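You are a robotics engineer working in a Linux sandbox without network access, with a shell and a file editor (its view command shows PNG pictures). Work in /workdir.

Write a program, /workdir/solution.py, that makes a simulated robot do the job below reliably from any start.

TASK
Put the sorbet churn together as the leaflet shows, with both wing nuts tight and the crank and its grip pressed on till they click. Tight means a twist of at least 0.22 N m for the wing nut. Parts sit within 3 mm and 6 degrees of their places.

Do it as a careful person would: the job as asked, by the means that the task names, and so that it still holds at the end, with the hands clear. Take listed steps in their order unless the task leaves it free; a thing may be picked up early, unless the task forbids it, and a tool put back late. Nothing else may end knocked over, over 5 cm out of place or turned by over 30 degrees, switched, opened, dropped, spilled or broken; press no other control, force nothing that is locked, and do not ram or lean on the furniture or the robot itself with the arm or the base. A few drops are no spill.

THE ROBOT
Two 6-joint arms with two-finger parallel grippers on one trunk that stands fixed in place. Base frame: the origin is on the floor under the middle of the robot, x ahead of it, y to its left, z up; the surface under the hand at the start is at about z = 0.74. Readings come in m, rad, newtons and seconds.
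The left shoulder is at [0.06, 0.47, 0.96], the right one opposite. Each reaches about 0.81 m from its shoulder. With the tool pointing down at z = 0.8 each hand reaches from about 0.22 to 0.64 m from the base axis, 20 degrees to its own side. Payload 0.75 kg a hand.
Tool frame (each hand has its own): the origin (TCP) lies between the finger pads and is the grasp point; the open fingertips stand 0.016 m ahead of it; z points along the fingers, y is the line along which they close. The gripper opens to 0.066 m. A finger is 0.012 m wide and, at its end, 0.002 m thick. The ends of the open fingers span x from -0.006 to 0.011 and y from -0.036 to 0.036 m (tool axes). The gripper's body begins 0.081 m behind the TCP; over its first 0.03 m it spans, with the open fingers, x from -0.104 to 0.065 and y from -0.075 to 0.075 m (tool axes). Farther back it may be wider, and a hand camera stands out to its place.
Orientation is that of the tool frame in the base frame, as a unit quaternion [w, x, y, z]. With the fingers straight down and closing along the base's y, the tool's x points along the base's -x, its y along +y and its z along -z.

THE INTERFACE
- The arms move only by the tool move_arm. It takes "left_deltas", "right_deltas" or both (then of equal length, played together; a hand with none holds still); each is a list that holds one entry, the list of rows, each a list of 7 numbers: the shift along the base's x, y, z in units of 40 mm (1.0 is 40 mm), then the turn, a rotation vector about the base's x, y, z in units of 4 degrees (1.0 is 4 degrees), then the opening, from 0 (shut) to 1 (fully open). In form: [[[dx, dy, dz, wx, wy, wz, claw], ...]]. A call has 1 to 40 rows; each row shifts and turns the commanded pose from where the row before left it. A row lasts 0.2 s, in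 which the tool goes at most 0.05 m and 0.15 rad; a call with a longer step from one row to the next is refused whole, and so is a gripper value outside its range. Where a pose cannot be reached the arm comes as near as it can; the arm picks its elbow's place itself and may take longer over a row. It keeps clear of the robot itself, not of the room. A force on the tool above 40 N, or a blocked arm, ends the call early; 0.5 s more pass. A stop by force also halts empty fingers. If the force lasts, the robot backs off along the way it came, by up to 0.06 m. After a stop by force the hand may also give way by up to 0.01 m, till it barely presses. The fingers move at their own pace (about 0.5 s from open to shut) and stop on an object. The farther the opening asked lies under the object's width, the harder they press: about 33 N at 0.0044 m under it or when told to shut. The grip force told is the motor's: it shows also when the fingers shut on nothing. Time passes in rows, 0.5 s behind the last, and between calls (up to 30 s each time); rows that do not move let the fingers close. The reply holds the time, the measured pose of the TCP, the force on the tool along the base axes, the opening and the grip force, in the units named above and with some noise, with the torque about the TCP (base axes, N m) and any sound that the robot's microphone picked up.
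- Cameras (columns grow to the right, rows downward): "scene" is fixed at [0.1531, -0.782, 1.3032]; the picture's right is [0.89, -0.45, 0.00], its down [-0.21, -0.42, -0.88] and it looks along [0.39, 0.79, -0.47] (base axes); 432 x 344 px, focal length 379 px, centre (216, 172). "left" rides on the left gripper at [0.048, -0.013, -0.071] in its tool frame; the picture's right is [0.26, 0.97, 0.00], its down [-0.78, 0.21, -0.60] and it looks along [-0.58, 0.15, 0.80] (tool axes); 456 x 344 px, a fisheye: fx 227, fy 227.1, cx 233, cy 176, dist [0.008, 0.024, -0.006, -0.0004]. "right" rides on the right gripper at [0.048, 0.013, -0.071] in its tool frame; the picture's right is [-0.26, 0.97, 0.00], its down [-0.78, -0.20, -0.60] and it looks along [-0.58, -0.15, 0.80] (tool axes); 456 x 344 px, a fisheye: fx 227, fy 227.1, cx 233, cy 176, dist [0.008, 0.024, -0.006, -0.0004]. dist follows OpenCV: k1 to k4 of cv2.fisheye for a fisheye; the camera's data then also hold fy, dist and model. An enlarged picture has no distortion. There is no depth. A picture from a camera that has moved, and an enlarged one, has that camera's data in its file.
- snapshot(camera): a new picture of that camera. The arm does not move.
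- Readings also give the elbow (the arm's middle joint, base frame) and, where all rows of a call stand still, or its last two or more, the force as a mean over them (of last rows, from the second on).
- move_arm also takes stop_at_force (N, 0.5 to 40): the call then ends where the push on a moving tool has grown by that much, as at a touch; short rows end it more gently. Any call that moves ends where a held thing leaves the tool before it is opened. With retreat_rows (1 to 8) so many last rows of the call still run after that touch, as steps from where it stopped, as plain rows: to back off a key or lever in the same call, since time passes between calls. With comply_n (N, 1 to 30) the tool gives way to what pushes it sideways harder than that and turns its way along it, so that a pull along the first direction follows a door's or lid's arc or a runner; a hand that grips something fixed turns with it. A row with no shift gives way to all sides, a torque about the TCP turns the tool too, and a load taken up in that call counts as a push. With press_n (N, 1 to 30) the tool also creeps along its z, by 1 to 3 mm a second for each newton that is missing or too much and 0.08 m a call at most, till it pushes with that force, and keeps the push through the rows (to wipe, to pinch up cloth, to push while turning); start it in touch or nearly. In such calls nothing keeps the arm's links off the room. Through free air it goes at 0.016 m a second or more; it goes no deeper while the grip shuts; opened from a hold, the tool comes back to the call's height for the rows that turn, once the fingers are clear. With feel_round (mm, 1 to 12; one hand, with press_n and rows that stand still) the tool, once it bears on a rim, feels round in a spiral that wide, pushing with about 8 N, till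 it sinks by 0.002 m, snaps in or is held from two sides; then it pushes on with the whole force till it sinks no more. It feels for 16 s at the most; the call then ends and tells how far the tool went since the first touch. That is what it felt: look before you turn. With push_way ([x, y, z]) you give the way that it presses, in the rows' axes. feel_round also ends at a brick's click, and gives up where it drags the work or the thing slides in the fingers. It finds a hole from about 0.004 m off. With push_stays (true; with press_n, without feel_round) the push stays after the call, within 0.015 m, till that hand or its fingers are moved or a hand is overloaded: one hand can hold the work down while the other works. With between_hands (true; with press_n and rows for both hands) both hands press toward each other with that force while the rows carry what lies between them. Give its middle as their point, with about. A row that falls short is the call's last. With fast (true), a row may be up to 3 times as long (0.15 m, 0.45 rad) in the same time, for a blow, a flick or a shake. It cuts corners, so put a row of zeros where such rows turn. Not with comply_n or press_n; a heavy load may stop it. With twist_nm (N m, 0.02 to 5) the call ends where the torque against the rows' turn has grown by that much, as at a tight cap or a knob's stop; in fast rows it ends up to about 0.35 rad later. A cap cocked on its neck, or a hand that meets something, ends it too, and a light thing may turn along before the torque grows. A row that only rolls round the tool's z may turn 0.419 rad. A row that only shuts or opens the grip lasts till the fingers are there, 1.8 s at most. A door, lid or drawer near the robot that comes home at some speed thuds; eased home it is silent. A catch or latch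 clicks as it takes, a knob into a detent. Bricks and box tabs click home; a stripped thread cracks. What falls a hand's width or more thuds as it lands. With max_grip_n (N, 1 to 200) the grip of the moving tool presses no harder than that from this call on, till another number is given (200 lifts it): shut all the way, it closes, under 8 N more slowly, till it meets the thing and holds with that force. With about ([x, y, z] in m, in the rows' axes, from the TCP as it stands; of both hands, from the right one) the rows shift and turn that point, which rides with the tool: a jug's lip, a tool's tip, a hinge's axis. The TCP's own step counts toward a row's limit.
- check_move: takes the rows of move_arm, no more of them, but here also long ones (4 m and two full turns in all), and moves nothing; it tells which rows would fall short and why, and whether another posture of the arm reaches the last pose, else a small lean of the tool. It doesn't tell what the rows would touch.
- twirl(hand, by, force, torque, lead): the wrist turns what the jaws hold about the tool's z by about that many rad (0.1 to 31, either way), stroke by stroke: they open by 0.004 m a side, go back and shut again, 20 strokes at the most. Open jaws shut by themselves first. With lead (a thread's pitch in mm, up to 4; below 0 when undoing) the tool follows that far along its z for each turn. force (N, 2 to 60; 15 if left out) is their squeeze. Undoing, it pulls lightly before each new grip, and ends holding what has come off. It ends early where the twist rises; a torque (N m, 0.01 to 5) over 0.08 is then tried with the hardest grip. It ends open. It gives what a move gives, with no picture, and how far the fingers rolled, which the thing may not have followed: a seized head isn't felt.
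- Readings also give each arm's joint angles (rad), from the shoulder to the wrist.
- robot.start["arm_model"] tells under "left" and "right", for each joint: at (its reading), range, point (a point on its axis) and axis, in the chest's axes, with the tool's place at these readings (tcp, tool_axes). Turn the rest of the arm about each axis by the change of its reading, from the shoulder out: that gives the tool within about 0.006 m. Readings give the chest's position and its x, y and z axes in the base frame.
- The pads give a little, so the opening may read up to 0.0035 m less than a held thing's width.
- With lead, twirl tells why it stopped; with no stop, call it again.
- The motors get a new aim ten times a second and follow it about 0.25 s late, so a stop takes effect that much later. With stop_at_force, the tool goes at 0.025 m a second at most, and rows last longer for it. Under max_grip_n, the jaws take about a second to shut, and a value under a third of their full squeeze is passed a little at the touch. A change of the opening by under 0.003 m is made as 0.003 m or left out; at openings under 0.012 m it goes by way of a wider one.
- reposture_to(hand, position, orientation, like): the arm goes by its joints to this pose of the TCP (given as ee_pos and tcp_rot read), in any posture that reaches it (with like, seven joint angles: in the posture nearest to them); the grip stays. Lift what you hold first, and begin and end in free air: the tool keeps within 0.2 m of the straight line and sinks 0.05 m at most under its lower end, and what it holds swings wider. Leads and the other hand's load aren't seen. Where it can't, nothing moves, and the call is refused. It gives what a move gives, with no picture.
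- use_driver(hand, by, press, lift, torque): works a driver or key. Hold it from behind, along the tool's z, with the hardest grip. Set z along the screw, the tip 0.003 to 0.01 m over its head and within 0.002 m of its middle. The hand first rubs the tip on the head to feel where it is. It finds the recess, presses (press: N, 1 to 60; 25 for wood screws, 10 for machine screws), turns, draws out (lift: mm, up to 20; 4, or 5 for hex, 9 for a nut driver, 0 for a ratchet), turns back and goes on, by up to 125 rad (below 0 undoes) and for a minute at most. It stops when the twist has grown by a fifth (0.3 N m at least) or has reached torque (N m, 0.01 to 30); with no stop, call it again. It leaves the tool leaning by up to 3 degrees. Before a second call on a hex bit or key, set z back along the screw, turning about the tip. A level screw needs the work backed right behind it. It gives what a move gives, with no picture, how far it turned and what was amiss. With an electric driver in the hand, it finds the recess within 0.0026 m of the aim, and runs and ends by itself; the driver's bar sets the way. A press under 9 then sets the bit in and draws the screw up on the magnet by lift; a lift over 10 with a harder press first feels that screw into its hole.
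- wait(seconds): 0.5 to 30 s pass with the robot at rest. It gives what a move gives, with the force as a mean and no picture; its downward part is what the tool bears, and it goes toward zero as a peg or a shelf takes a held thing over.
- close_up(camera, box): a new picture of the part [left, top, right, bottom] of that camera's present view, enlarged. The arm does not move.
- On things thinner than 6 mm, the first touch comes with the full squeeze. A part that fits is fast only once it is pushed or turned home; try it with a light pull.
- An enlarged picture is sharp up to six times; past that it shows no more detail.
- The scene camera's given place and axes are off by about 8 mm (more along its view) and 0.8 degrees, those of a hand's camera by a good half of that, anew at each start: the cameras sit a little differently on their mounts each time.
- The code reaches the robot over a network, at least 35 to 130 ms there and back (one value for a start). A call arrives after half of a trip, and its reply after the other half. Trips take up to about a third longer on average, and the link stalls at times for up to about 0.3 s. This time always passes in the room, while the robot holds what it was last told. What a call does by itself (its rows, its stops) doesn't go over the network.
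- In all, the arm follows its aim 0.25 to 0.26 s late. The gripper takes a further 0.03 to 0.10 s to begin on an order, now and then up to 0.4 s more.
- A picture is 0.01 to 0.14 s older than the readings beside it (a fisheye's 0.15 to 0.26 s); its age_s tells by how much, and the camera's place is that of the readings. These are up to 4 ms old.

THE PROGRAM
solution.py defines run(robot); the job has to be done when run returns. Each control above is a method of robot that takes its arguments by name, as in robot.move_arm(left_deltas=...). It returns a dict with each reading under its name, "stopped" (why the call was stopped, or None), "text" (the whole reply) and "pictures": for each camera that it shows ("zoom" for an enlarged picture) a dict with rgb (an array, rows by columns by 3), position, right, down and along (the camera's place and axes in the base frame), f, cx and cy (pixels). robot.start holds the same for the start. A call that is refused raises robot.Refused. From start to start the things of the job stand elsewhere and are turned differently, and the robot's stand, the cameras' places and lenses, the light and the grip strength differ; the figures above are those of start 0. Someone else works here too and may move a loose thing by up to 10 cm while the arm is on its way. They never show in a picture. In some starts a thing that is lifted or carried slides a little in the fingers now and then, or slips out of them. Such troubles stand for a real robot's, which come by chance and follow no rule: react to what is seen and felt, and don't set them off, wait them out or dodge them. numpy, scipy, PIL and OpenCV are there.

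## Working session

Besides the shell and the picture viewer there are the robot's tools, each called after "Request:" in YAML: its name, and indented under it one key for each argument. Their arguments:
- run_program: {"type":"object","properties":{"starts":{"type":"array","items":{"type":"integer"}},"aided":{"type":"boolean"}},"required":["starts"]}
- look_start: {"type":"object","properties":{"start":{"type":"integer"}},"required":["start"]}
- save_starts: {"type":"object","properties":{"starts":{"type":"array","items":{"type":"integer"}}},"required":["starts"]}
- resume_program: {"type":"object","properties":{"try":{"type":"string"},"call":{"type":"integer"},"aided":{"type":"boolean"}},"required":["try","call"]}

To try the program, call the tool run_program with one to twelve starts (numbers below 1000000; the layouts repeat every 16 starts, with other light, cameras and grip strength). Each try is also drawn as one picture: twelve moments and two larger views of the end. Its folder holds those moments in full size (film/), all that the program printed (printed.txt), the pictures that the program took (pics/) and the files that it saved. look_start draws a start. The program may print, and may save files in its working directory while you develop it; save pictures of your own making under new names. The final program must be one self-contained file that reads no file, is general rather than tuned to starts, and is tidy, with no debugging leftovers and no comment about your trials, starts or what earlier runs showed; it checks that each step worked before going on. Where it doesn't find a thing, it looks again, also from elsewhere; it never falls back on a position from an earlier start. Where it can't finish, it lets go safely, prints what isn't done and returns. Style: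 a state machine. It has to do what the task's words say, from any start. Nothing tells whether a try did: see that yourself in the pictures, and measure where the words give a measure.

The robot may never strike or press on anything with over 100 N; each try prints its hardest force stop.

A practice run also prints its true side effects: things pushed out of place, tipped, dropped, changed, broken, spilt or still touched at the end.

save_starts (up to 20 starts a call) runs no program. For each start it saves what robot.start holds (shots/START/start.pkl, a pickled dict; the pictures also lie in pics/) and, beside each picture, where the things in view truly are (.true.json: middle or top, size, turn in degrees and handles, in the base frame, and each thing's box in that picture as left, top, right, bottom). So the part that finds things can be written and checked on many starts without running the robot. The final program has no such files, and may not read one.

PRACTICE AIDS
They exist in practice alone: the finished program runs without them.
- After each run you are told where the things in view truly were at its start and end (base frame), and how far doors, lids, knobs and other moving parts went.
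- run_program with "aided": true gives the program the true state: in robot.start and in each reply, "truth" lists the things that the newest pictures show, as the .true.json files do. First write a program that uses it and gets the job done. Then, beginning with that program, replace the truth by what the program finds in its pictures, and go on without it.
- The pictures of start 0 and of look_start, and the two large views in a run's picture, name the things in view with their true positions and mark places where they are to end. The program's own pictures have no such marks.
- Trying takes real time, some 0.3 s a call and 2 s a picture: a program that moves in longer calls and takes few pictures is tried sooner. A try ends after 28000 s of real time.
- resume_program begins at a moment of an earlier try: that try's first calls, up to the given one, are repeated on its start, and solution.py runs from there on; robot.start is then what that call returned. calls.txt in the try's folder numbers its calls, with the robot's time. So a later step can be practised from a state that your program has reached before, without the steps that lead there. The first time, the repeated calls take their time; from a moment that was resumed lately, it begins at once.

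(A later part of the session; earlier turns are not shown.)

```bash
cd /workdir && cat src/h_churn.py src/i_job.py build.py dev/e2.py dev/cfg.py dev/hook.py dev/lg.sh dev/ed.py dev/off.py
```

```text
# ---------------------------------------------------------------------------------------------------- assembly

Seat = collections.namedtuple('Seat', 'on z rise catch guide')
# For each part: what it sits on and how high (mm), the height from which it is let down, the height at which it
# first meets something, and the thing by which it is lined up.
SEATS = {'can': Seat('tub', 12, 150, 16, 'tub'), 'pack': Seat('tub', 12, 150, 16, 'tub'),
         'dasher': Seat('can', 4, 150, 14, 'tub'), 'lid': Seat('can', 120, 96, 82, 'dasher'),
         'bridge': Seat('tub', 170, 58, 28, 'tub'), 'bush': Seat('bridge', 2, 56, 42, 'dasher'),
         'nut': Seat('tub', 197, 18, 1, 'tub'), 'crank': Seat('dasher', 180, 34, 18, 'dasher'),
         'grip': Seat('crank', 9, 42, 27, 'crank')}
RELATIVE = (2, 2, 2, .3, .3, .5)


class Churn(Handler):
    """Fits the parts into the tub. The idle hand's camera watches from the side."""

    def __init__(self, robot):
        super().__init__(robot)
        self.posts = {}

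    def base(self, name, tub):
        """The pose of the part of that name in the churn: as measured, or as it is to be in a tub at that pose."""
        if name == 'tub':
            return tub
        part, seat = self.named(name)[0], SEATS[name]
        return part.pose if part.fitted else raised(self.base(seat.on, tub), seat.z * MM)

    def seats(self, name, tub):
        """The free places for a part in the churn."""
        below = self.base(SEATS[name].on, tub)
        axis = below @ shift(z=SEATS[name].z * MM)
        spins = turn('z', np.arange(0, 2 * np.pi / len(KINDS[name].alike) - .01, 15 * DEG))
        if name == 'pack':
            places = axis @ turn('z', np.arange(45, 360, 90) * DEG) @ shift(CAP)
        elif name == 'nut':
            places = np.concatenate([axis @ shift(k * STUD) @ spins for k in both(1)])
        elif name == 'crank':
            places = axis @ turn('z', np.arange(4) * np.pi / 2)
        elif name == 'bridge':
            places = axis[None]
        else:
            places = axis @ shift(PIN * (name == 'grip')) @ spins
        taken = [part.pose for part in self.named(name) if part.fitted]
        return np.array([place for place in places if all(norm((place - other)[:2, 3]) > .04 for other in taken)])

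    def plan(self, part, early=False):
        """The next move of a part; an early one only takes it out of the tub's way."""
        room = stop_room = goal_room = self.room(part)
        tub = self.tub.pose
        if early:
            tub = self.tub_goal()
            ghost = move(tub @ inv(self.tub.pose), self.tub.skin)
            stop_room, goal_room = Room(room.heights, [ghost]), Room(self.ground, [ghost])
        rests = part.kind.usual + [np.eye(4)] * (part.name == 'grip')
        grasps = part.kind.grasps
        suited = (grasps[:, 2, 2] < -.999) & (abs(grasps[:, 1, 1]) > .999) if part.name == 'nut' else True
        return cheapest_move(part, self.seats(part.name, tub), SEATS[part.name].rise * MM, suited,
                             lambda: self.stops(part, rests), (room, stop_room, goal_room), early)

    def watch(self, arm):
        """Takes the idle arm to where its camera sees the churn from the side."""
        tub, q = self.posts.get(arm.hand, (None, None))
        if tub is None or norm((tub - self.tub.pose)[:3, 3]) > .02:
            target, side = move(self.tub.pose, (0, 0, .18)), np.array([-.2, -SIDE[arm.hand], .7])
            tall = Room(self.room().heights, [move(self.tub.pose, lattice(both(130), both(130), (290, 300), 4))])
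            q, stray = tall.vantages(arm, target, .42, side, .15, self.rng)
            q = q[(stray + .3 * norm(q[:, 3:] - (0, 1, 0))).argmin()]
            self.posts[arm.hand] = self.tub.pose, q
        if abs(arm.q - q).max() > .06:
            self.travel(arm, q)

    def gauge(self, part, guess, covariance, guide):
        """Fits a part in both cameras' pictures, each tied to the guide's place by what it shows of the guide."""
        points = move(guess, part.shape.points)
        near = move(guide.pose, guide.shape.points)
        near = near[norm(near - points.mean(0)) < max(2.5 * part.shape.radius, .08)]
        pictures = []
        for arm in self.arms.values():
            picture, other = arm.look(np.r_[points, near]), self.other(arm)
            picture.fingers += fingers(other.tool, other.gap) + [(BODY, other.tool)]
            fit = Fit(guide.shape, guide.pose, doubt(guide.pose, RELATIVE, guess), [picture],
                      self.others(guide, part) + [(part.shape, guess)])
            if fit.quality > LEAST_QUALITY[guide.name]:
                picture.anchor(guide.pose, fit)
                pictures.append(picture)
        if not pictures:
            raise Lost(guide)
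        return Fit(part.shape, guess, covariance, pictures, self.others(part))

    def gauge_load(self, arm):
        load = arm.load
        guess = arm.tool @ load.pose
        fit = self.gauge(load.part, guess, doubt(guess, (2, 2, 2, 2, 3, 3), arm.tool), self.named(SEATS[load.part.name].guide)[0])
        if fit.quality < LEAST_QUALITY[load.part.name]:
            raise Trouble(f'the {load.part.name} does not sit in the fingers as it should')
        load.pose = inv(arm.tool) @ fit.pose

    def let_down(self, arm, goal, heights, **options):
        """Brings the held part to the last of some heights over its goal."""
        tool = goal @ inv(arm.load.pose)
        arm.glide(raised(tool, heights[-1] * MM), (np.array(heights) - heights[-1]) * MM, point=arm.load.pose[:3, 3], **options)

    def height(self, arm, goal):
        """How far the held part is over its goal."""
        return (arm.tool @ arm.load.pose - goal)[2, 3]

    def insert(self, arm, goal):
        part = arm.load.part
        seat = SEATS[part.name]
        self.watch(self.other(arm))
        self.travel(arm, inverse(arm.hand, raised(goal @ inv(arm.load.pose), seat.rise * MM)))
        self.gauge_load(arm)
        self.let_down(arm, goal, (seat.rise - 5, seat.rise - 9, seat.rise - 11))
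        if seat.catch < seat.rise - 30:
            self.let_down(arm, goal, (100, 60, 35, seat.catch + 6))
        self.gauge_load(arm)
        self.let_down(arm, goal, (seat.catch + 1,))
        self.let_down(arm, goal, (-5,), tries=0)

    def check(self, part):
        """Measures a part where it has been let go, and tells how far it is from its nearest seat."""
        fit = self.gauge(part, part.pose, doubt(part.pose, (2, 2, 2, 2, 2, 3)), self.tub)
        if fit.quality < LEAST_QUALITY[part.name]:
            raise Lost(part)
        part.put(fit.pose)
        seats = (self.seats(part.name, self.tub.pose)[:, None] @ part.kind.alike).reshape(-1, 4, 4)
        return min((offset(seat, part.pose) for seat in seats), key=lambda miss: norm(miss * (1, 1, 1, .05, .05, .05)))


# --------------------------------------------------------------------------------------------------------- job

ORDER = ('can', 'pack', 'dasher', 'lid', 'bridge', 'bush', 'nut', 'crank', 'grip')


class Job:
    """The state machine. Each state is a method that returns the name of the next one."""

    def __init__(self, robot):
        self.churn, self.state, self.move = Churn(robot), 'survey', None

    def step(self):
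        try:
            self.state = getattr(self, self.state)()
        except Lost as lost:
            print(lost)
            near = lost.part.middle
            lost.part.put(None)
            self.churn.search(near)
            self.state = 'choose'

    def survey(self):
        self.churn.survey(self.churn.calibrate())
        return 'choose'

    def choose(self):
        churn = self.churn
        if not any(part.fitted for part in churn.parts) and not churn.tub_is_handy():
            return 'draw_tub'
        churn.reserved = np.zeros((0, 3))
        for name in ORDER:
            moves = [churn.plan(part) for part in churn.named(name) if not part.fitted]
            if moves:
                return self.begin(moves)
        return None

    def begin(self, moves):
        self.move = min(moves, key=lambda move: move.cost)
        if self.move.cost == np.inf:
            raise Trouble(f'no hand can move the {self.move.part.name}')
        return 'pick'

    def draw_tub(self):
        plan = self.churn.plan_draw()
        self.churn.reserve(*plan[1:])
        parts = self.churn.in_the_way()
        if parts:
            wide = [part for part in parts if part.name in ('can', 'lid')]
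            moves = [self.churn.plan(part, early=True) for part in wide]
            if all(move.cost == np.inf for move in moves):
                moves += [self.churn.plan(part, early=True) for part in parts if part not in wide]
            return self.begin(moves)
        self.churn.draw(*plan)
        return 'choose'

    def pick(self):
        move = self.move
        self.churn.pick(self.churn.use(move.hand, move.part.middle), move.part, move.grasp, move.width)
        return 'insert' if move.is_goal else 'set_down'

    def set_down(self):
        self.churn.set_down(self.churn.use(self.move.hand, self.move.pose[:3, 3]), self.move.pose)
        return 'choose'

    def insert(self):
        self.churn.insert(self.churn.arms[self.move.hand], self.move.pose)
        return 'let_go'

    def let_go(self):
        arm = self.churn.arms[self.move.hand]
        print('height', self.churn.height(arm, self.move.pose) / MM)
        self.churn.release(arm)
        print('miss', self.churn.check(self.move.part) / ([MM] * 3 + [DEG] * 3))
        self.move.part.fitted = True
        return 'choose'


def run(robot):
    job = Job(robot)
    while job.state:
        job.step()
import glob,sys
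s=''.join(open(f).read() for f in sorted(glob.glob('/workdir/src/*.py')))
open('/workdir/dev/prog.py','w').write(s)
if len(sys.argv)>1:
    open('/workdir/solution.py','w').write(s+('' if sys.argv[1]=='final' else '\n\n'+open('/workdir/dev/'+sys.argv[1]+'.py').read()))
print(s.count('\n'),'lines')
exec(open('/workdir/dev/hook.py').read())
def run(robot):
    robot,job=begin(robot)
    job=job or Job(robot)
    cfg={};exec(open('/workdir/dev/cfg.py').read(),globals(),cfg)
    b=job.churn
    while job.state:
        m=job.move
        checkpoint(job,job.state+(f' {m.part.name} {m.hand} cost{m.cost:.1f} lean{slant(-(m.part.pose@m.grasp)[:3,2])/DEG:.0f}/{slant(-(m.pose@m.grasp)[:3,2])/DEG:.0f} {m.part.pose[:2,3]/MM}->{m.pose[:2,3]/MM}' if job.state=='pick' else ''))
        if cfg['stop'](job): break
        try: job.step()
        except Exception as e:
            import traceback;L(traceback.format_exc());print('CRASH',job.state,repr(e),[(f.name,f.lineno) for f in traceback.extract_tb(e.__traceback__)][-3:]);break
    if b.bare is not None: showmap(b)
def stop(job): return job.state=='choose' and job.churn.named('dasher')[0].fitted
# ---- development harness
import pickle as _pk, os as _os, sys as _sys, time as _time
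np.set_printoptions(precision=1, suppress=True, linewidth=200)
class Tap:
    def __init__(s, rb):
        s.rb=rb; s.n=0; s.start=rb.start; s.Refused=rb.Refused; s.truth=rb.start.get('truth'); s.log=open('log.txt','a',buffering=1); s.r=rb.start
    def __getattr__(s, name):
        def call(**kw):
            s.n+=1
            r=getattr(s.rb,name)(**kw)
            if r.get('truth'): s.truth=r['truth']
            if 'clock' in r and 'left_ee_pos' in r:
                s.r=r
                extra=[l for l in r['text'].split('\n') if l and not l.startswith(('left_','right_','chest','clock','left joint','right joint'))]
                h=kw.get('hand') or ('left' if 'left_deltas' in kw else 'right')
                o={k:v for k,v in kw.items() if 'deltas' not in k}
                if name!='wait' or extra:
                    rows=np.array(kw.get(h+'_deltas',[[[0]*7]])[0])
                    L(f"#{s.n} t{r['clock']:.0f} {name[:4]} {h[0]} {o or ''} n{len(rows)} d{rows[:,:3].sum(0)*40} p{np.array(r[h+'_ee_pos'])*1e3} F{r[h+'_wrist_force']} gap{r[h+'_finger_gap']*1e3:.1f} {r['stopped'] or ''} {extra or ''}")
            return r
        return call
def L(*a): print(*a,file=_tap.log)
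def fmt(v): return np.r_[v[:3]/MM,v[3:]/DEG]
_fit0=Fit.__init__;_nfit=[0]
def _fit(s,shape,guess,cov,pictures,others=(),*a,**k):
    _fit0(s,shape,guess,cov,pictures,others,*a,**k)
    name=[n for n,v in SHAPES.items() if v is shape];name=name[0] if name else 'x';_nfit[0]+=1
    L(f"  fit{_nfit[0]} #{_tap.n} {name} q{s.quality:.2f} n{s.count} d{fmt(offset(guess,s.pose))} sd{fmt(np.sqrt(np.diag(s.covariance)))} at{s.pose[:3,3]/MM} y{heading(s.pose[:,0])/DEG:.1f}")
    ims=[]
    for p in pictures[:2]:
        im=p.rgb.copy()
        for u in p.outline(shape,s.pose,others)[1]: cv2.circle(im,(int(u[0]*16),int(u[1]*16)),10,(255,0,255),-1,cv2.LINE_AA,4)
        ims.append(cv2.copyMakeBorder(im,0,max(0,456-im.shape[0]),0,0,0)[:456])
    if ims: cv2.imwrite(f'fits/{_nfit[0]:03d}_{name}.jpg',np.hstack(ims)[...,::-1])
    if DUMP and name!='tub' or DUMP==2:
        _pk.dump((name,guess,cov,s.pose,[(p.rgb,p.f,p.lens,p.centre,p.pose,[m for _,m in p.fingers],p.slack) for p in pictures],[([n for n,v in SHAPES.items() if v is a][0],b) for a,b in others],a,k),open(f'fits/{_nfit[0]:03d}.pkl','wb'))
Fit.__init__=_fit;DUMP=1
class _P(_pk.Pickler):
    def persistent_id(s,o):
        if o is _tap: return 'robot'
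        if isinstance(o,Kind): return 'K'+o.name
        if isinstance(o,Shape): return 'S'+([n for n,v in SHAPES.items() if v is o]+['finger'])[0]
        if isinstance(o,type) and o.__module__==__name__: return 'C'+o.__name__
class _U(_pk.Unpickler):
    def persistent_load(s,k): return _tap if k=='robot' else KINDS[k[1:]] if k[0]=='K' else SHAPES.get(k[1:],FINGER) if k[0]=='S' else globals()[k[1:]]
def checkpoint(job,tag):
    _P(open(f'ck/{_tap.n}.pkl','wb'),2).dump(job);L(f'== {tag} #{_tap.n} cpu{_time.process_time():.0f}')
def begin(robot):
    global _tap
    for d in('fits','ck'): _os.makedirs(d,exist_ok=True)
    _tap=Tap(robot)
    if robot.start['clock']>0:
        t,n=open('/workdir/resume.txt').read().split();_tap.n=int(n)
        return _tap,_U(open(f'/workdir/runs/{t}/ck/{n}.pkl','rb')).load()
    return _tap,None
TN={'churn tub':'tub','churn can':'can','cold pack':'pack','dasher':'dasher','can lid':'lid','churn bridge':'bridge','brass bush':'bush','wing nut':'nut','crank':'crank','crank grip':'grip'}
def truths(name=None): return [(TN[t['name']],t['centre'],t['yaw'],t['tilt']) for t in _tap.truth or [] if t['name'] in TN and name in(None,TN[t['name']])]
def showmap(b,name='map.png'):
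    r=b.room();im=np.dstack([np.clip((r.heights-TABLE)*900,0,255)]*3).astype(np.uint8);im[b.bare&(r.heights<TABLE+.001)]=(0,90,0)
    cv2.imwrite(name,im[60:290,60:420][::-1,::-1])
# lg.sh run from-pattern [a]  : log without calls (a: with calls)
f=$(ls -d /workdir/runs/$1* | head -1)/log.txt
if [ -z "$3" ]; then sed -n "/$2/,\$p" $f | grep -v '^#\|== choose\|== draw_tub'; else sed -n "/$2/,/$3/p" $f; fi | sed 's/  */ /g; s/\[ /[/g; s/ \]/]/g; s/ cpu[0-9]*//; s/ move / /; s/-0\. /0 /g; s/\. / /g; s/\.\]/]/g' | cut -c1-170
def sub(f,a,b,n=1):
    f=f if '/' in f else [x for x in __import__('glob').glob('/workdir/src/*.py') if x.split('/')[-1][0]==f][0]
    s=open(f).read(); assert a in s,(f,a); open(f,'w').write(s.replace(a,b,n))
def between(f,a,b,new):
    f=[x for x in __import__('glob').glob('/workdir/src/*.py') if x.split('/')[-1][0]==f][0]
    s=open(f).read(); i=s.index(a); j=s.index(b,i+1) if b else len(s); open(f,'w').write(s[:i]+new+s[j:])
# offline: load checkpoints
import pickle,sys,os
exec(open('/workdir/dev/prog.py').read())
np.set_printoptions(precision=1, suppress=True, linewidth=200)
def fmt(v): return np.r_[v[:3]/MM,v[3:]/DEG]
class _U(pickle.Unpickler):
    def persistent_load(s,k): return None if k=='robot' else KINDS[k[1:]] if k[0]=='K' else SHAPES.get(k[1:],FINGER) if k[0]=='S' else globals()[k[1:]]
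def ck(t,n): return _U(open(f'/workdir/runs/{t}/ck/{n}.pkl','rb')).load()
def top(chart):
    tot=0;w=1e-3
    for p,uv,we in chart.views(0): tot=tot+remap(p.rgb,uv)*we[...,None];w=w+we
    return (tot/w[...,None]).astype(np.uint8)
def dump(t,n):
    name,guess,cov,pose,ps,others,a,k=pickle.load(open(f'/workdir/runs/{t}/fits/{n:03d}.pkl','rb'))
    pics=[]
    for rgb,f,lens,centre,P,fing,*rest in ps:
        p=Picture(dict(rgb=rgb,f=f,dist=lens,cx=centre[0]+.5,cy=centre[1]+.5),1);p.pose=P
        p.fingers=[(BODY if i==4 else FINGER,m) for i,m in enumerate(fing)]
        if rest: p.slack=rest[0]
        pics.append(p)
    return name,guess,cov,pose,pics,[(SHAPES[n],m) for n,m in others]
def draw(pic,items,scale=1,others=()):
    im=cv2.resize(pic.rgb,None,fx=scale,fy=scale,interpolation=cv2.INTER_CUBIC)
    for i,(s,M) in enumerate(items):
        for u in (pic.outline(s,M,[a for j,a in enumerate(items) if j!=i]+list(others),3000)[1]+.5)*scale-.5: cv2.circle(im,(int(u[0]*16),int(u[1]*16)),10,(255,0,255),-1,cv2.LINE_AA,4)
    return im
def sheet(ims,cols=3,f='/workdir/v/a.png'):
    h,w=max(i.shape[0] for i in ims),max(i.shape[1] for i in ims)
    ims=[cv2.copyMakeBorder(i,0,h-i.shape[0],0,w-i.shape[1],0) for i in ims];ims+=[ims[0]*0]*(-len(ims)%cols)
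    cv2.imwrite(f,np.vstack([np.hstack(ims[i:i+cols]) for i in range(0,len(ims),cols)])[...,::-1])
```

```bash
cd /workdir && ls runs | tail -30; ls runs/013_start2 runs/013_start2/film; ls v | head -50; cat shots/0/pics/000_scene.true.json | head -80
```

```text
002_start1
003_start0
004_start0
005_start0
006_start0
007_start13
007_start15
007_start5
007_start7
008_start13
008_start15
008_start5
009_start0
009_start15
010_start0
010_start5
011_start0
012_start0
012_start2
013_start0
013_start2
runs/013_start2:
calls.txt
ck
film
film.png
fits
log.txt
map.png
pics
printed.txt
solution.py

runs/013_start2/film:
00_0s.png
01_28s.png
02_53s.png
03_84s.png
04_112s.png
05_155s.png
06_186s.png
07_232s.png
08_296s.png
09_368s.png
10_455s.png
11_551s.png
a.png
b.png
layouts.png
s1.txt
s2.txt
{"time_s": 0.0, "things": [{"name": "churn tub", "centre": [0.607, 0.059, 0.839], "size": [0.252, 0.194, 0.198], "yaw": -90.0, "tilt": 0, "foot_top_z": [0.74, 0.938], "box": [190, 113, 261, 207]}, {"name": "churn can", "centre": [0.417, -0.118, 0.804], "size": [0.09, 0.09, 0.128], "yaw": -3.0, "tilt": 0, "foot_top_z": [0.74, 0.868], "box": [166, 186, 207, 253]}, {"name": "cold pack", "centre": [0.686, -0.181, 0.814], "size": [0.099, 0.037, 0.148], "yaw": 107.0, "tilt": 0, "foot_top_z": [0.74, 0.888], "box": [282, 172, 319, 234]}, {"name": "cold pack", "centre": [0.411, 0.018, 0.814], "size": [0.099, 0.037, 0.148], "yaw": -108.0, "tilt": 0, "foot_top_z": [0.74, 0.888], "box": [156, 162, 172, 223]}, {"name": "cold pack", "centre": [0.439, -0.211, 0.814], "size": [0.099, 0.037, 0.148], "yaw": 5.0, "tilt": 0, "foot_top_z": [0.74, 0.888], "box": [194, 205, 234, 271]}, {"name": "cold pack", "centre": [0.42, 0.164, 0.814], "size": [0.099, 0.037, 0.148], "yaw": -138.0, "tilt": 0, "foot_top_z": [0.74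, 0.888], "box": [139, 140, 162, 194]}, {"name": "dasher", "centre": [0.588, 0.401, 0.747], "size": [0.079, 0.014, 0.198], "yaw": -90.0, "tilt": 90, "foot_top_z": [0.74, 0.754], "box": [159, 136, 196, 151]}, {"name": "can lid", "centre": [0.563, -0.135, 0.755], "size": [0.094, 0.094, 0.03], "yaw": -84.0, "tilt": 0, "foot_top_z": [0.74, 0.77], "box": [233, 214, 265, 239]}, {"name": "churn bridge", "centre": [0.532, 0.281, 0.749], "size": [0.256, 0.036, 0.018], "yaw": -178.0, "tilt": 0, "foot_top_z": [0.74, 0.758], "box": [135, 154, 191, 174]}, {"name": "brass bush", "centre": [0.583, -0.392, 0.751], "size": [0.032, 0.03, 0.022], "yaw": -132.0, "tilt": 0, "foot_top_z": [0.74, 0.762], "box": [311, 283, 329, 301]}, {"name": "wing nut", "centre": [0.672, -0.357, 0.751], "size": [0.042, 0.02, 0.022], "yaw": -75.0, "tilt": 0, "foot_top_z": [0.74, 0.762], "box": [333, 259, 352, 275]}, {"name": "wing nut", "centre": [0.379, -0.322, 0.751], "size": [0.042, 0.02, 0.022], "yaw": 75.0, "tilt": 0, "foot_top_z": [0.74, 0.762], "box": [206, 291, 216, 313]}, {"name": "crank", "centre": [0.584, -0.261, 0.751], "size": [0.026, 0.095, 0.036], "yaw": -126.0, "tilt": 90, "foot_top_z": [0.735, 0.768], "box": [272, 235, 291, 272]}, {"name": "crank grip", "centre": [0.472, -0.304, 0.754], "size": [0.029, 0.029, 0.055], "yaw": -129.0, "tilt": 86, "foot_top_z": [0.737, 0.77], "box": [240, 268, 256, 295]}]}
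```

View /workdir/start0/pics/000_scene.png

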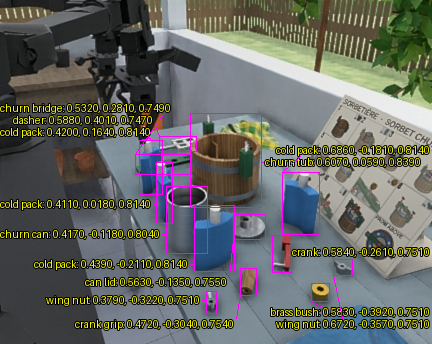

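```bash
cd /workdir && sh dev/lg.sh 013_start2 '== pick can.*#231' '== pick pack.*#3[0-9][0-9]' | head -120
```

```text
== pick can right cost0.0 lean0/0 [306.8 -358]->[376.8 -96.7] #231
#232 t332 r n13 d[115 277.9 -221.3] p[315.7 -399 931.4] F[1.1, 1.5, 4.3] gap19.2 
 fit102 #234 can q0.69 n417 d[-0.9 -1.1 -0.4 0.1 0.2 -0] sd[0.2 0.2 0.2 0.1 0.1 5] at[305.9 -359.1 740.8] y-30.0
#235 t335 r n5 d[-0.2 -1.2 -37.2] p[314.6 -399.6 893.7] F[1.5, -0.2, 5.6] gap19.2 
#236 t336 r n2 d[0.8 -0.9 -17.8] p[315.4 -400.6 876.7] F[1.7, -0.2, 5.6] gap19.2 
#237 t337 r n1 d[0 0 -8.7] p[315.3 -400.7 867.7] F[1.9, 0.6, 5.2] gap19.2 
#238 t337 r n1 d[0.1 0.1 -3.7] p[315.3 -400.5 864] F[1.4, 0.5, 6.3] gap19.2 
#239 t338 r n1 d[0 0 0] p[314.8 -400.3 863.2] F[-2.8, -0.8, 5.6] gap3.2 
#240 t340 r n7 d[-0.4 0.6 65.6] p[310.5 -400.7 919.6] F[1.1, 0.3, -10.1] gap3.2 
 fit103 #242 can q0.67 n333 d[-1 -1.7 0.2 -0.2 -0.9 2.9] sd[0.3 0.2 0.2 0.1 0.1 1.6] at[297.3 -362.7 797.1] y-27.4
== insert #242
#243 t344 l n9 d[20.2 204.5 85] p[327.5 165.5 1131.9] F[11.1, -5.3, 3.8] gap27.2 
#244 t348 r n15 d[81 264.8 109.2] p[395 -137.4 1030.3] F[-12.8, -11.7, -7.1] gap3.2 
 fit104 #246 tub q0.60 n64 d[0.3 -0.8 0 0.1 0 -0.1] sd[0.7 0.7 0.9 0.3 0.3 0.2] at[377.2 -97.5 739.7] y148.5
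 fit105 #248 tub q0.54 n339 d[-1.9 1.6 0.4 0.3 0.6 0.1] sd[0.2 0.4 0.4 0.1 0.1 0.1] at[375 -95.2 740.2] y148.8
 fit106 #248 can q0.63 n541 d[0.6 0.2 0 -0.3 -0.2 -0.4] sd[0.2 0.3 0.4 0.2 0.2 2] at[373.7 -99.2 905.6] y-17.0
#249 t352 r n1 d[1.9 1.6 -8.9] p[398.4 -133.6 1023] F[4.2, 4.5, 3.2] gap3.2 
#250 t353 r n1 d[-1.3 -2 -5.5] p[397.7 -134.5 1015.2] F[6.4, 6.2, 3.1] gap3.2 
#251 t353 r n1 d[-0.6 -1.1 0.3] p[398.1 -136.5 1010.8] F[11.0, 9.5, 2.3] gap3.2 
#252 t354 r n1 d[-1 0.9 4.7] p[397.7 -136.4 1010.3] F[16.0, 15.4, 2.1] gap3.2 
#253 t355 r n1 d[-0.6 0.8 5.2] p[396.7 -136.2 1011.1] F[3.2, 3.4, -9.2] gap3.2 
#254 t356 r n1 d[0.4 0.6 4.4] p[396.6 -136.4 1014.4] F[3.1, 3.3, -8.3] gap3.2 
#255 t357 r n1 d[0.5 0.8 1.1] p[396.5 -135.9 1015.8] F[2.8, 3.6, -7.8] gap3.2 
#256 t358 r n5 d[0.7 0.4 -39.3] p[398 -133.7 985] F[9.3, 8.7, -0.8] gap3.2 
#257 t360 r n6 d[-0.6 -1.8 -48.5] p[396 -135.6 947.2] F[-2.0, -1.3, 0.2] gap3.2 
#258 t362 r n5 d[1.6 0.2 -35.6] p[396.5 -135 912.1] F[2.0, 1.6, 3.4] gap3.2 
#259 t362 r n1 d[1.1 -0.4 -13.5] p[397 -134.9 898.7] F[1.0, 1.5, 2.7] gap3.2 
#260 t363 r n1 d[0.6 -0.5 -0.1] p[397.4 -135.9 898.2] F[2.6, 2.2, 2.2] gap3.2 
#261 t364 r n1 d[0.2 0.5 0.4] p[397.9 -135.8 897.9] F[0.2, 0.1, 2.2] gap3.2 
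 fit107 #263 tub q0.63 n73 d[-0.2 0.5 -0.1 0.2 0 0.1] sd[0.4 0.3 0.3 0.2 0.2 0.2] at[376.7 -96.2 739.6] y148.7
 fit108 #264 tub q0.54 n331 d[-2.1 1.7 -0.6 0.4 0.5 0.1] sd[0.3 0.4 0.4 0.1 0.1 0.1] at[374.8 -95 739.1] y148.7
 fit109 #264 can q0.71 n406 d[0.3 -0.8 -0.5 -0.3 0 -0.2] sd[0.8 0.6 0.3 0.3 0.3 2] at[377.6 -97.5 772.6] y-16.8
#265 t367 r n1 d[-0.5 0.7 -3.9] p[398.4 -135.3 894.5] F[2.0, 1.5, 2.8] gap3.2 
#266 t367 r n1 d[-0.7 0.2 -0.9] p[398 -135.8 891.9] F[3.0, 2.9, 2.2] gap3.2 
#267 t368 r n1 d[-0.3 0.7 1.7] p[397.7 -135.8 891.7] F[-4.2, -4.2, -1.7] gap3.2 
#268 t369 r n1 d[0 0.7 1.9] p[396.6 -136.2 891.7] F[-7.6, -7.7, -3.5] gap3.2 
#269 t370 r n1 d[1.1 1.1 1.9] p[397.1 -136.1 893.5] F[-10.1, -10.8, -4.4] gap3.2 
#270 t371 r n2 d[0.8 1 -21.9] p[400.3 -134.3 882.7] F[2.1, 0.0, 13.7] gap3.2 
== let_go #270
#271 t372 r n1 d[0 0 0] p[400.9 -133 879.9] F[2.2, 0.9, 4.7] gap19.2 
#272 t374 r n6 d[-0.5 -1.2 60.3] p[397.6 -136.3 921.3] F[1.4, 1.5, -8.3] gap19.2 
 fit110 #274 tub q0.60 n142 d[-0.5 0.1 -0.1 0.4 0.1 0.1] sd[0.4 0.4 0.2 0.2 0.2 0.1] at[376.3 -96.6 739.6] y148.7
 fit111 #275 tub q0.54 n337 d[-2.8 1.7 -1.6 0.4 0.7 0] sd[0.3 0.4 0.4 0.1 0.1 0.1] at[374.1 -95 738.1] y148.6
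 fit112 #275 can q0.73 n385 d[-2.9 -1.2 -0.1 -0.3 0.5 -0] sd[0.7 0.5 0.2 0.2 0.3 3] at[377.9 -96.1 757.8] y-16.1
== choose #275
== pick pack right cost0.0 lean0/0 [493.6 -275.3]->[307.8 -113.4] #275
#276 t378 r n8 d[92.3 -145 17.9] p[490 -275.9 946.3] F[15.9, 7.0, 1.5] gap37.2 
 fit113 #278 pack q0.43 n336 d[0.6 -0.9 -2.5 -0.5 0.9 0.3] sd[0.2 0.3 0.4 0.1 0.1 0.2] at[494.2 -276.2 738.4] y149.6
#279 t380 r n2 d[5.3 -0.6 -25.6] p[494.1 -275.3 931.9] F[2.3, 1.2, 5.1] gap37.2 
#280 t381 r n2 d[1 -1.3 -29.2] p[495.4 -277.4 903.9] F[1.7, 1.1, 5.6] gap37.2 
#281 t382 r n1 d[-0.3 0.7 -9.2] p[495.5 -277.3 895.5] F[1.9, 0.6, 5.3] gap37.2 
#282 t383 r n1 d[-0.4 0.6 -4.8] p[495.9 -277.2 889.9] F[1.6, 1.0, 5.6] gap37.2 
#283 t384 r n1 d[-0.8 0.5 0.8] p[495.3 -277.4 889.1] F[3.6, 0.9, 4.4] gap37.2 
#284 t385 r n1 d[-0.2 0.7 1.6] p[493.9 -277.7 888.8] F[-9.3, -4.6, 0.5] gap37.2 
#285 t385 r n1 d[1.2 1 1.9] p[494.2 -277.3 889.3] F[-13.0, -5.8, -0.9] gap37.2 
#286 t386 r n1 d[0 0 0] p[494.3 -277 889.3] F[-9.8, -4.4, 0.0] gap20.3 
#287 t388 r n7 d[-0.4 0.1 65.9] p[493.6 -277.3 937.6] F[2.2, 1.7, -10.6] gap20.3 
 fit114 #289 pack q0.41 n335 d[1 0.8 0.3 0.3 0 -0] sd[0.2 0.3 0.3 0.1 0.1 0.2] at[489 -278.9 786.3] y149.7
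== insert #289
#290 t390 l n1 d[0 0 0] p[325.9 166.9 1133.9] F[1.7, -1.0, 0.2] gap27.2 
#291 t395 r n19 d[-192.1 160.6 103.4] p[307 -115.4 1061.9] F[0.5, 1.2, 0.9] gap20.3 
 fit115 #293 tub q0.47 n277 d[1.4 0.8 1.2 0.1 -0.2 -0.2] sd[0.3 0.5 0.5 0.2 0.1 0.1] at[378.3 -95.9 740.9] y148.4
 fit116 #295 tub q0.55 n410 d[-2.2 1.6 0.2 0.2 0.6 0.1] sd[0.3 0.4 0.4 0.1 0.1 0.1] at[374.7 -95.1 740] y148.7
 fit117 #295 pack q0.44 n512 d[-1.5 1.5 -0.5 0.2 -0.1 -0.6] sd[0.2 0.4 0.3 0.2 0.1 0.2] at[306.2 -112.3 910.1] y-167.2
#296 t399 r n1 d[-0.5 -0.5 -13.6] p[306.8 -114.6 1045.8] F[4.8, 5.2, 2.3] gap20.3 
#297 t400 r n1 d[-0.4 -0.8 -1.7] p[306.2 -113.9 1038.9] F[9.0, 11.4, 3.5] gap20.3 
#298 t400 r n1 d[0.2 -1.5 3.2] p[305.2 -115 1038] F[11.1, 15.1, 2.8] gap20.3 
#299 t401 r n1 d[1.2 -0.4 4.1] p[304.8 -115.8 1038.1] F[1.9, 4.1, -8.5] gap20.3 
#300 t402 r n1 d[1.6 0.4 4] p[306.2 -116.1 1042.2] F[0.3, 0.4, -11.1] gap20.3 
#301 t403 r n1 d[0.2 0.7 -0.1] p[307 -115.8 1043.2] F[4.4, 6.2, -4.0] gap20.3 
#302 t404 r n1 d[-0.6 0.4 -1.1] p[307.2 -115.4 1043.5] F[4.6, 7.5, -1.6] gap20.3 
#303 t405 r n5 d[-0.7 0.1 -40.4] p[306.8 -115.7 1004.9] F[8.3, 11.1, -1.0] gap20.3 
#304 t407 r n5 d[-0.1 0.4 -41.8] p[305.4 -117.1 974.1] F[1.2, 2.8, 3.1] gap20.3 
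#305 t409 r n5 d[1.5 1.9 -35.9] p[306.3 -115.5 939] F[1.9, 1.1, 3.5] gap20.3 
#306 t409 r n1 d[0.6 0.3 -13.8] p[307.1 -114.5 925.3] F[1.0, 1.4, 2.5] gap20.3 
 fit118 #308 tub q0.40 n168 d[0.3 0.7 0.3 0.2 -0.1 -0.1] sd[0.5 0.5 0.4 0.2 0.2 0.2] at[377.2 -96 740.1] y148.6
 fit119 #309 tub q0.56 n318 d[-2.3 1.6 -0.5 0.3 0.6 0.2] sd[0.3 0.3 0.4 0.1 0.1 0.1] at[374.6 -95.1 739.3] y148.9
 fit120 #309 pack q0.43 n229 d[3.9 -2.5 -1.5 -1 -1.1 -0.1] sd[0.9 1 0.4 0.4 0.4 0.3] at[311.8 -115.5 772.2] y-166.5
#310 t412 r n1 d[-1.1 -0.6 -3.4] p[305.9 -115.4 919.3] F[2.8, 4.6, 1.1] gap20.3 
#311 t413 r n1 d[0.1 0 1.8] p[306.7 -116.2 918.6] F[4.8, 7.4, 0.6] gap20.3 
#312 t414 r n1 d[-0.7 0.8 2.5] p[306.7 -116.2 918.6] F[1.6, 1.2, -4.7] gap20.3 
#313 t414 r n1 d[-0.7 0.8 2.5] p[306.5 -116.1 918.7] F[3.9, 3.4, -6.9] gap20.3 
#314 t415 r n1 d[-0.5 0.7 2.4] p[306.2 -116.1 918.9] F[2.2, 1.9, -8.5] gap20.3 
#315 t416 r n2 d[0 0.7 -19.8] p[306 -113.9 910.9] F[1.1, 0.8, 2.9] gap20.3 
== let_go #315
#316 t417 r n1 d[0 0 0] p[306.2 -113 910.6] F[2.9, 2.7, 4.0] gap37.2 
#317 t419 r n6 d[-0.2 -1.5 60.3] p[303.9 -115.1 959.3] F[-0.8, -1.1, -6.4] gap37.2 
 fit121 #319 tub q0.46 n260 d[0.6 0.8 0.5 0 -0.1 -0.1] sd[0.4 0.5 0.3 0.2 0.2 0.2] at[377.5 -96 740.3] y148.5
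 fit122 #320 tub q0.55 n327 d[-2 2 -0.7 0.3 0.5 0.3] sd[0.3 0.4 0.4 0.1 0.1 0.1] at[374.9 -94.8 739] y148.9
 fit123 #320 pack q0.69 n78 d[-0.4 0.6 -1.7 -1 0.6 -0] sd[1.6 1.7 0.4 0.7 0.7 3] at[308.2 -109.7 756.7] y-167.1
== choose #320
== pick pack right cost0.0 lean1/0 [458.2 -228.1]->[393.5 -165.7] #320
```

```bash
cd /workdir && ls runs/00[1-6]*/pics | head -60; ls pics; cat dev/exp.py; cat dev/show.py; cat dev/sim.py; cat dev/simall.sh
```

```text
runs/002_start1/pics:
000_left.json
000_left.png
000_right.json
000_right.png
000_scene.json
000_scene.png

runs/003_start0/pics:
000_left.json
000_left.png
000_right.json
000_right.png
000_scene.json
000_scene.png
001_zoom.json
001_zoom.png
002_zoom.json
002_zoom.png
003_zoom.json
003_zoom.png
004_zoom.json
004_zoom.png
005_zoom.json
005_zoom.png
006_zoom.json
006_zoom.png
007_zoom.json
007_zoom.png
008_zoom.json
008_zoom.png
009_zoom.json
009_zoom.png
010_zoom.json
010_zoom.png
011_zoom.json
011_zoom.png
012_zoom.json
012_zoom.png
013_zoom.json
013_zoom.png
014_zoom.json
014_zoom.png
015_zoom.json
015_zoom.png

runs/004_start0/pics:
000_left.json
000_left.png
000_right.json
000_right.png
000_scene.json
000_scene.png
054_right.json
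054_right.png
055_zoom.json
055_zoom.png

runs/005_start0/pics:
000_left.json
import pickle,time
from kin import *
class X:
    def __init__(s,robot):
        s.rb=robot;s.r=robot.start;s.log=[];s.cmd={h:pose(s.r,h) for h in SH};s.grip={h:1. for h in SH};s.pics=[]
    def rec(s,name,kw,r):
        if 'left_ee_pos' in r: s.r=r
        s.log.append((name,kw,{k:v for k,v in r.items() if k!='pictures'},{h:s.cmd[h].copy() for h in SH}))
        return r
    def call(s,name,**kw):
        t=time.time();r=getattr(s.rb,name)(**kw);r['wall']=time.time()-t
        return s.rec(name,kw,r)
    def rows(s,A,B,g,v=.03,w=.12,hold=0,n=None):
        d=B[:3,3]-A[:3,3];r=lg(B[:3,:3]@A[:3,:3].T)
        if n is None: n=max(1,int(np.ceil(max(np.linalg.norm(d)/v,np.linalg.norm(r)/w))))
        return [list(d/n/.04)+list(np.degrees(r)/n/4)+[g]]*n+[[0]*6+[g]]*hold
    def go(s,h,M,g=None,v=.03,w=.12,hold=0,base=None,n=None,**kw):
        if g is not None: s.grip[h]=g
        rows=s.rows(s.cmd[h] if base is None else base,M,s.grip[h],v,w,hold,n);s.cmd[h]=M.copy()
        for i in range(0,len(rows),40): r=s.call('move_arm',**{h+'_deltas':[rows[i:i+40]]},**kw)
        return r
    def err(s,h):
        M=pose(s.r,h);C=s.cmd[h]
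        return np.r_[(M[:3,3]-C[:3,3])*1e3,np.degrees(lg(M[:3,:3]@C[:3,:3].T))].round(1)
    def snap(s,h,box=None,tag=''):
        r=s.call('snapshot',camera=h) if box is None else s.call('close_up',camera=h,box=box)
        p=dict(r['pictures'][h if box is None else 'zoom']);p['cam']=h;p['tag']=tag;p['truth']=r.get('truth')
        if h!='scene': p['M']=pose(s.r,h);p['q']=joints(s.r,h);p['gap']=s.r[h+'_finger_gap']
        s.pics.append(p);return p
    def save(s): pickle.dump({'log':s.log,'pics':s.pics},open('log.pkl','wb'))
    def goq(s,h,q1,g=None,v=.045,w=.14,hold=1,**kw):
        if g is not None: s.grip[h]=g
        q0=ik(h,s.cmd[h]);n=1
        while True:
            Ms=[s.cmd[h]]+[fk(h,q0+(q1-q0)*k/n) for k in range(1,n+1)]
            d=[(B[:3,3]-A[:3,3],lg(B[:3,:3]@A[:3,:3].T)) for A,B in zip(Ms,Ms[1:])]
            if all(np.linalg.norm(a)<v and np.linalg.norm(b)<w for a,b in d): break
            n+=1
        rows=[list(a/.04)+list(np.degrees(b)/4)+[s.grip[h]] for a,b in d]+[[0]*6+[s.grip[h]]]*hold
        s.cmd[h]=Ms[-1]
        for i in range(0,len(rows),40): r=s.call('move_arm',**{h+'_deltas':[rows[i:i+40]]},**kw)
        return r
def fish(p,P):
    C=(np.atleast_2d(P)-p['position'])@np.array([p['right'],p['down'],p['along']]).T
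    r=np.hypot(C[:,0],C[:,1])+1e-12;t=np.arctan2(r,C[:,2]);k=p['dist']
    td=t*(1+k[0]*t**2+k[1]*t**4+k[2]*t**6+k[3]*t**8)
    return np.c_[p['cx']+p['f']*td*C[:,0]/r,p['cy']+p['fy']*td*C[:,1]/r]
def okq(q,m=.1): return q is not None and np.all(q>LO+m) and np.all(q<HI-m) and q[2]>.5 and q[4]>.3
DQ={'left':np.radians([-1.33,-.56,.93,3.64,-.74,-2.4]),'right':np.radians([.04,-.09,-.56,-.29,.73,4.2])}
def C(h,M): return fk(h,ik(h,M)-DQ[h])
def tru(x,h): return fk(h,joints(x.r,h)+DQ[h])
def st(x,h,tag=''):
    r=x.r;print(tag,r['clock'],r['stopped'],'p',tru(x,h)[:3,3].round(4),'e',x.err(h),'F',r[h+'_wrist_force'],'T',r[h+'_wrist_torque'],'gap',r[h+'_finger_gap'],r[h+'_gripper_force'],[l for l in r['text'].split('\n') if not l.startswith(('left_','right_','chest','clock','left joints','right joints'))])
def th(r,name): return [(t['centre'],t['yaw'],t['tilt']) for t in r['truth'] if t['name']==name]
import sys,pickle,cv2,numpy as np
def sheet(ims,out,cols=4,size=None,labels=None):
    if size: ims=[cv2.resize(i,None,fx=size/max(i.shape[:2]),fy=size/max(i.shape[:2]),interpolation=cv2.INTER_AREA if size<max(i.shape[:2]) else cv2.INTER_CUBIC) for i in ims]
    w=max(i.shape[1] for i in ims);h=max(i.shape[0] for i in ims)
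    M=np.zeros((h*((len(ims)+cols-1)//cols),w*min(cols,len(ims)),3),np.uint8)
    for k,i in enumerate(ims):
        y,x=k//cols*h,k%cols*w;M[y:y+i.shape[0],x:x+i.shape[1]]=i
        if labels: cv2.putText(M,str(labels[k]),(x+3,y+13),0,.45,(255,0,255),1,cv2.LINE_AA)
    cv2.imwrite(out,M[...,::-1])
if __name__=='__main__':
    P=pickle.load(open(sys.argv[1],'rb'))['pics']
    ix=[int(a) for a in sys.argv[4].split(',')] if sys.argv[4][0].isdigit() else [i for i,p in enumerate(P) if any(k in p['tag'] for k in sys.argv[4].split(','))]
    sheet([P[i]['rgb'] for i in ix],'/workdir/v/a.png',int(sys.argv[2]),int(sys.argv[3]),[f"{i} {P[i]['tag'][:24]}" for i in ix])
# planning-only simulation on the 16 layouts
exec(open('/workdir/dev/off.py').read())
import json,time,traceback
TN={'churn tub':'tub','churn can':'can','cold pack':'pack','dasher':'dasher','can lid':'lid','churn bridge':'bridge','brass bush':'bush','wing nut':'nut','crank':'crank','crank grip':'grip'}
def things(s):
    D={}
    for c in('scene','left','right'):
        for t in json.load(open(f'/workdir/shots/{s}/pics/000_{c}.true.json'))['things']: D[t['name']+str(t['centre'])]=t
    return list(D.values())
class Rb:
    def __init__(s,n): s.start=pickle.load(open(f'/workdir/shots/{n}/start.pkl','rb'))
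def play(s,aims,**o): s.aim=aims[-1];s.read=aims[-1] if not s.load or s.load.part.name!='tub' else aims[-1]; s.gap=s.claw*OPEN if s.claw else s.want;s.force=np.zeros(3);return {'stopped':None,'text':''}
Arm.play=play
_take=Handler.take
def take(s,arm,part,grasp,width): arm.want=width;_take(s,arm,part,grasp,width)
Handler.take=take
Handler.sight=lambda *a,**k:None
Handler.feel=lambda *a,**k:None
Churn.gauge_load=lambda *a,**k:None
def draw_(s,hand,grasp,poses):
    arm=s.use(hand);s.take(arm,s.tub,grasp,.011);arm.play(poses[-1:]@grasp);s.release(arm);s.tub.put(poses[-1]);s.aim(arm,s.tub.middle,.3,np.array([-.4,-.4*SIDE[hand],1]));LOG.append(f'draw{hand[0]}{len(poses)}')
Handler.draw=draw_
def build(n,rng):
    job=Job(Rb(n));b=job.churn
    for t in things(n):
        nm=TN.get(t['name'])
        if not nm: continue
        K=KINDS[nm];y=t['yaw']*DEG;rest=K.usual[0]
        if nm=='crank': rest=K.usual[rng.integers(1,3)] if t['tilt']>45 else K.usual[0]
        if nm=='pack': y-=np.pi/2
        if nm=='dasher': y+=-np.pi/2-heading(rest[:,2])
        if nm in('grip','crank'): y=rng.uniform(0,7)
        P=turn('z',y)@rest;m=move(P,K.shape.middle);P=shift(t['centre'][0]-m[0],t['centre'][1]-m[1],TABLE)@P
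        [p for p in b.named(nm) if p.pose is None][0].put(P)
    fp=np.concatenate([p.skin for p in b.standing()]);b.front=fp[:,0].min()-.02;x,y=np.moveaxis(Room.PLACES,-1,0)
    far=max(fp[fp[:,1]<-.03,0].max()+.02,b.front+.42)
    un=np.uint8(((abs(x-b.front-.2)<.115)&(abs(y-min(-.555,fp[:,1].min()-.125))<.1))|((x>far)&(abs(y+.2)<.24))|(x>b.front+.56)|(y<-.72))
    b.ground=b.with_robot(TABLE-.002+un*np.minimum(.02+1.6*cv2.distanceTransform(un,cv2.DIST_L2,3)*Room.STEP,.27))
    b.bare=(un==0)&(x>b.front)&(y<fp[:,1].max()+.02)
    for p in b.missing(): p.fitted=True;p.put(shift(5,5,0))
    b.parts=[p for p in b.parts if not p.fitted]
    job.state='choose';return job
def let_go(s):
    arm=s.churn.arms[s.move.hand];s.churn.release(arm);s.move.part.put(s.move.pose if s.move.part.name!='nut' else raised(s.move.pose,-.015));s.move.part.fitted=True;return 'choose'
def ins(s):
    arm=s.churn.arms[s.move.hand];c=s.churn;c.watch(c.other(arm));c.travel(arm,inverse(arm.hand,raised(s.move.pose@inv(arm.load.pose),SEATS[s.move.part.name].rise*MM)));arm.line(s.move.pose@inv(arm.load.pose));return let_go(s)
Job.insert=ins
if __name__=='__main__':
  for n in ([int(a) for a in sys.argv[1:]] or range(16)):
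    job=build(n%16,np.random.default_rng(n));LOG=[];t=time.process_time()
    try:
        for _ in range(150):
            if not job.state: break
            if job.state=='pick':
                m=job.move;LOG.append(f"{m.part.name[:2]}{m.hand[0].upper()}{slant(-(m.part.pose@m.grasp)[:3,2])/DEG:.0f}{'>' if m.is_goal else '_'}{slant(-(m.pose@m.grasp)[:3,2])/DEG:.0f}")
            job.state=getattr(job,job.state)()
    except Exception as e:
        LOG.append('!!'+job.state+' '+repr(e))
        if not isinstance(e,Trouble): traceback.print_exc()
    print(n,f'{time.process_time()-t:.0f}s',' '.join(LOG),flush=True)
cd /workdir; o=${1:-0}
(python3 dev/sim.py $(seq $o $((o+7))) > v/s1.txt 2>&1 &  python3 dev/sim.py $(seq $((o+8)) $((o+15))) > v/s2.txt 2>&1; wait); cat v/s1.txt v/s2.txt | cut -c1-330
```

```bash
cd /workdir && cat mont.py; ls runs/005_start0/pics | head -100 | tr '\n' ' '; python3 mont.py v/a.png 5 0.7 runs/003_start0/pics/0*_zoom.png
```

```text
import sys
from PIL import Image, ImageDraw
def mont(files,out,cols=3,scale=1.0,labels=True):
    ims=[Image.open(f).convert('RGB') if isinstance(f,str) else Image.fromarray(f) for f in files]
    ims=[i.resize((int(i.width*scale),int(i.height*scale)),Image.LANCZOS) for i in ims]
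    w=max(i.width for i in ims);h=max(i.height for i in ims)
    rows=(len(ims)+cols-1)//cols
    M=Image.new('RGB',(w*cols,h*rows))
    d=ImageDraw.Draw(M)
    for k,i in enumerate(ims):
        M.paste(i,((k%cols)*w,(k//cols)*h))
        if labels and isinstance(files[k],str): d.text(((k%cols)*w+2,(k//cols)*h+2),files[k][-34:],fill=(255,0,255))
    M.save(out)
if __name__=='__main__':
    mont(sys.argv[4:],sys.argv[1],int(sys.argv[2]),float(sys.argv[3]))
000_left.json 000_left.png 000_right.json 000_right.png 000_scene.json 000_scene.png 004_right.json 004_right.png 005_zoom.json 005_zoom.png 006_zoom.json 006_zoom.png 007_zoom.json 007_zoom.png 010_right.json 010_right.png 011_zoom.json 011_zoom.png 012_zoom.json 012_zoom.png 013_zoom.json 013_zoom.png 015_right.json 015_right.png 016_zoom.json 016_zoom.png 017_zoom.json 017_zoom.png 019_right.json 019_right.png 020_zoom.json 020_zoom.png 021_zoom.json 021_zoom.png 022_zoom.json 022_zoom.png 025_right.json 025_right.png 026_zoom.json 026_zoom.png 027_zoom.json 027_zoom.png 028_zoom.json 028_zoom.png 031_right.json 031_right.png 032_zoom.json 032_zoom.png 033_zoom.json 033_zoom.png 034_zoom.json 034_zoom.png 036_right.json 036_right.png 037_zoom.json 037_zoom.png 038_zoom.json 038_zoom.png 040_zoom.json 040_zoom.png 042_right.json 042_right.png 043_zoom.json 043_zoom.png 044_zoom.json 044_zoom.png 045_zoom.json 045_zoom.png 048_right.json 048_right.png 049_zoom.json 049_zoom.png 050_zoom.json 050_zoom.png 052_right.json 052_right.png 053_zoom.json 053_zoom.png 054_zoom.json 054_zoom.png 055_zoom.json 055_zoom.png 057_right.json 057_right.png 058_zoom.json 058_zoom.png 059_zoom.json 059_zoom.png 060_zoom.json 060_zoom.png 063_right.json 063_right.png 064_zoom.json 064_zoom.png 065_zoom.json 065_zoom.png 066_zoom.json 066_zoom.png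 069_right.json 069_right.png 
```

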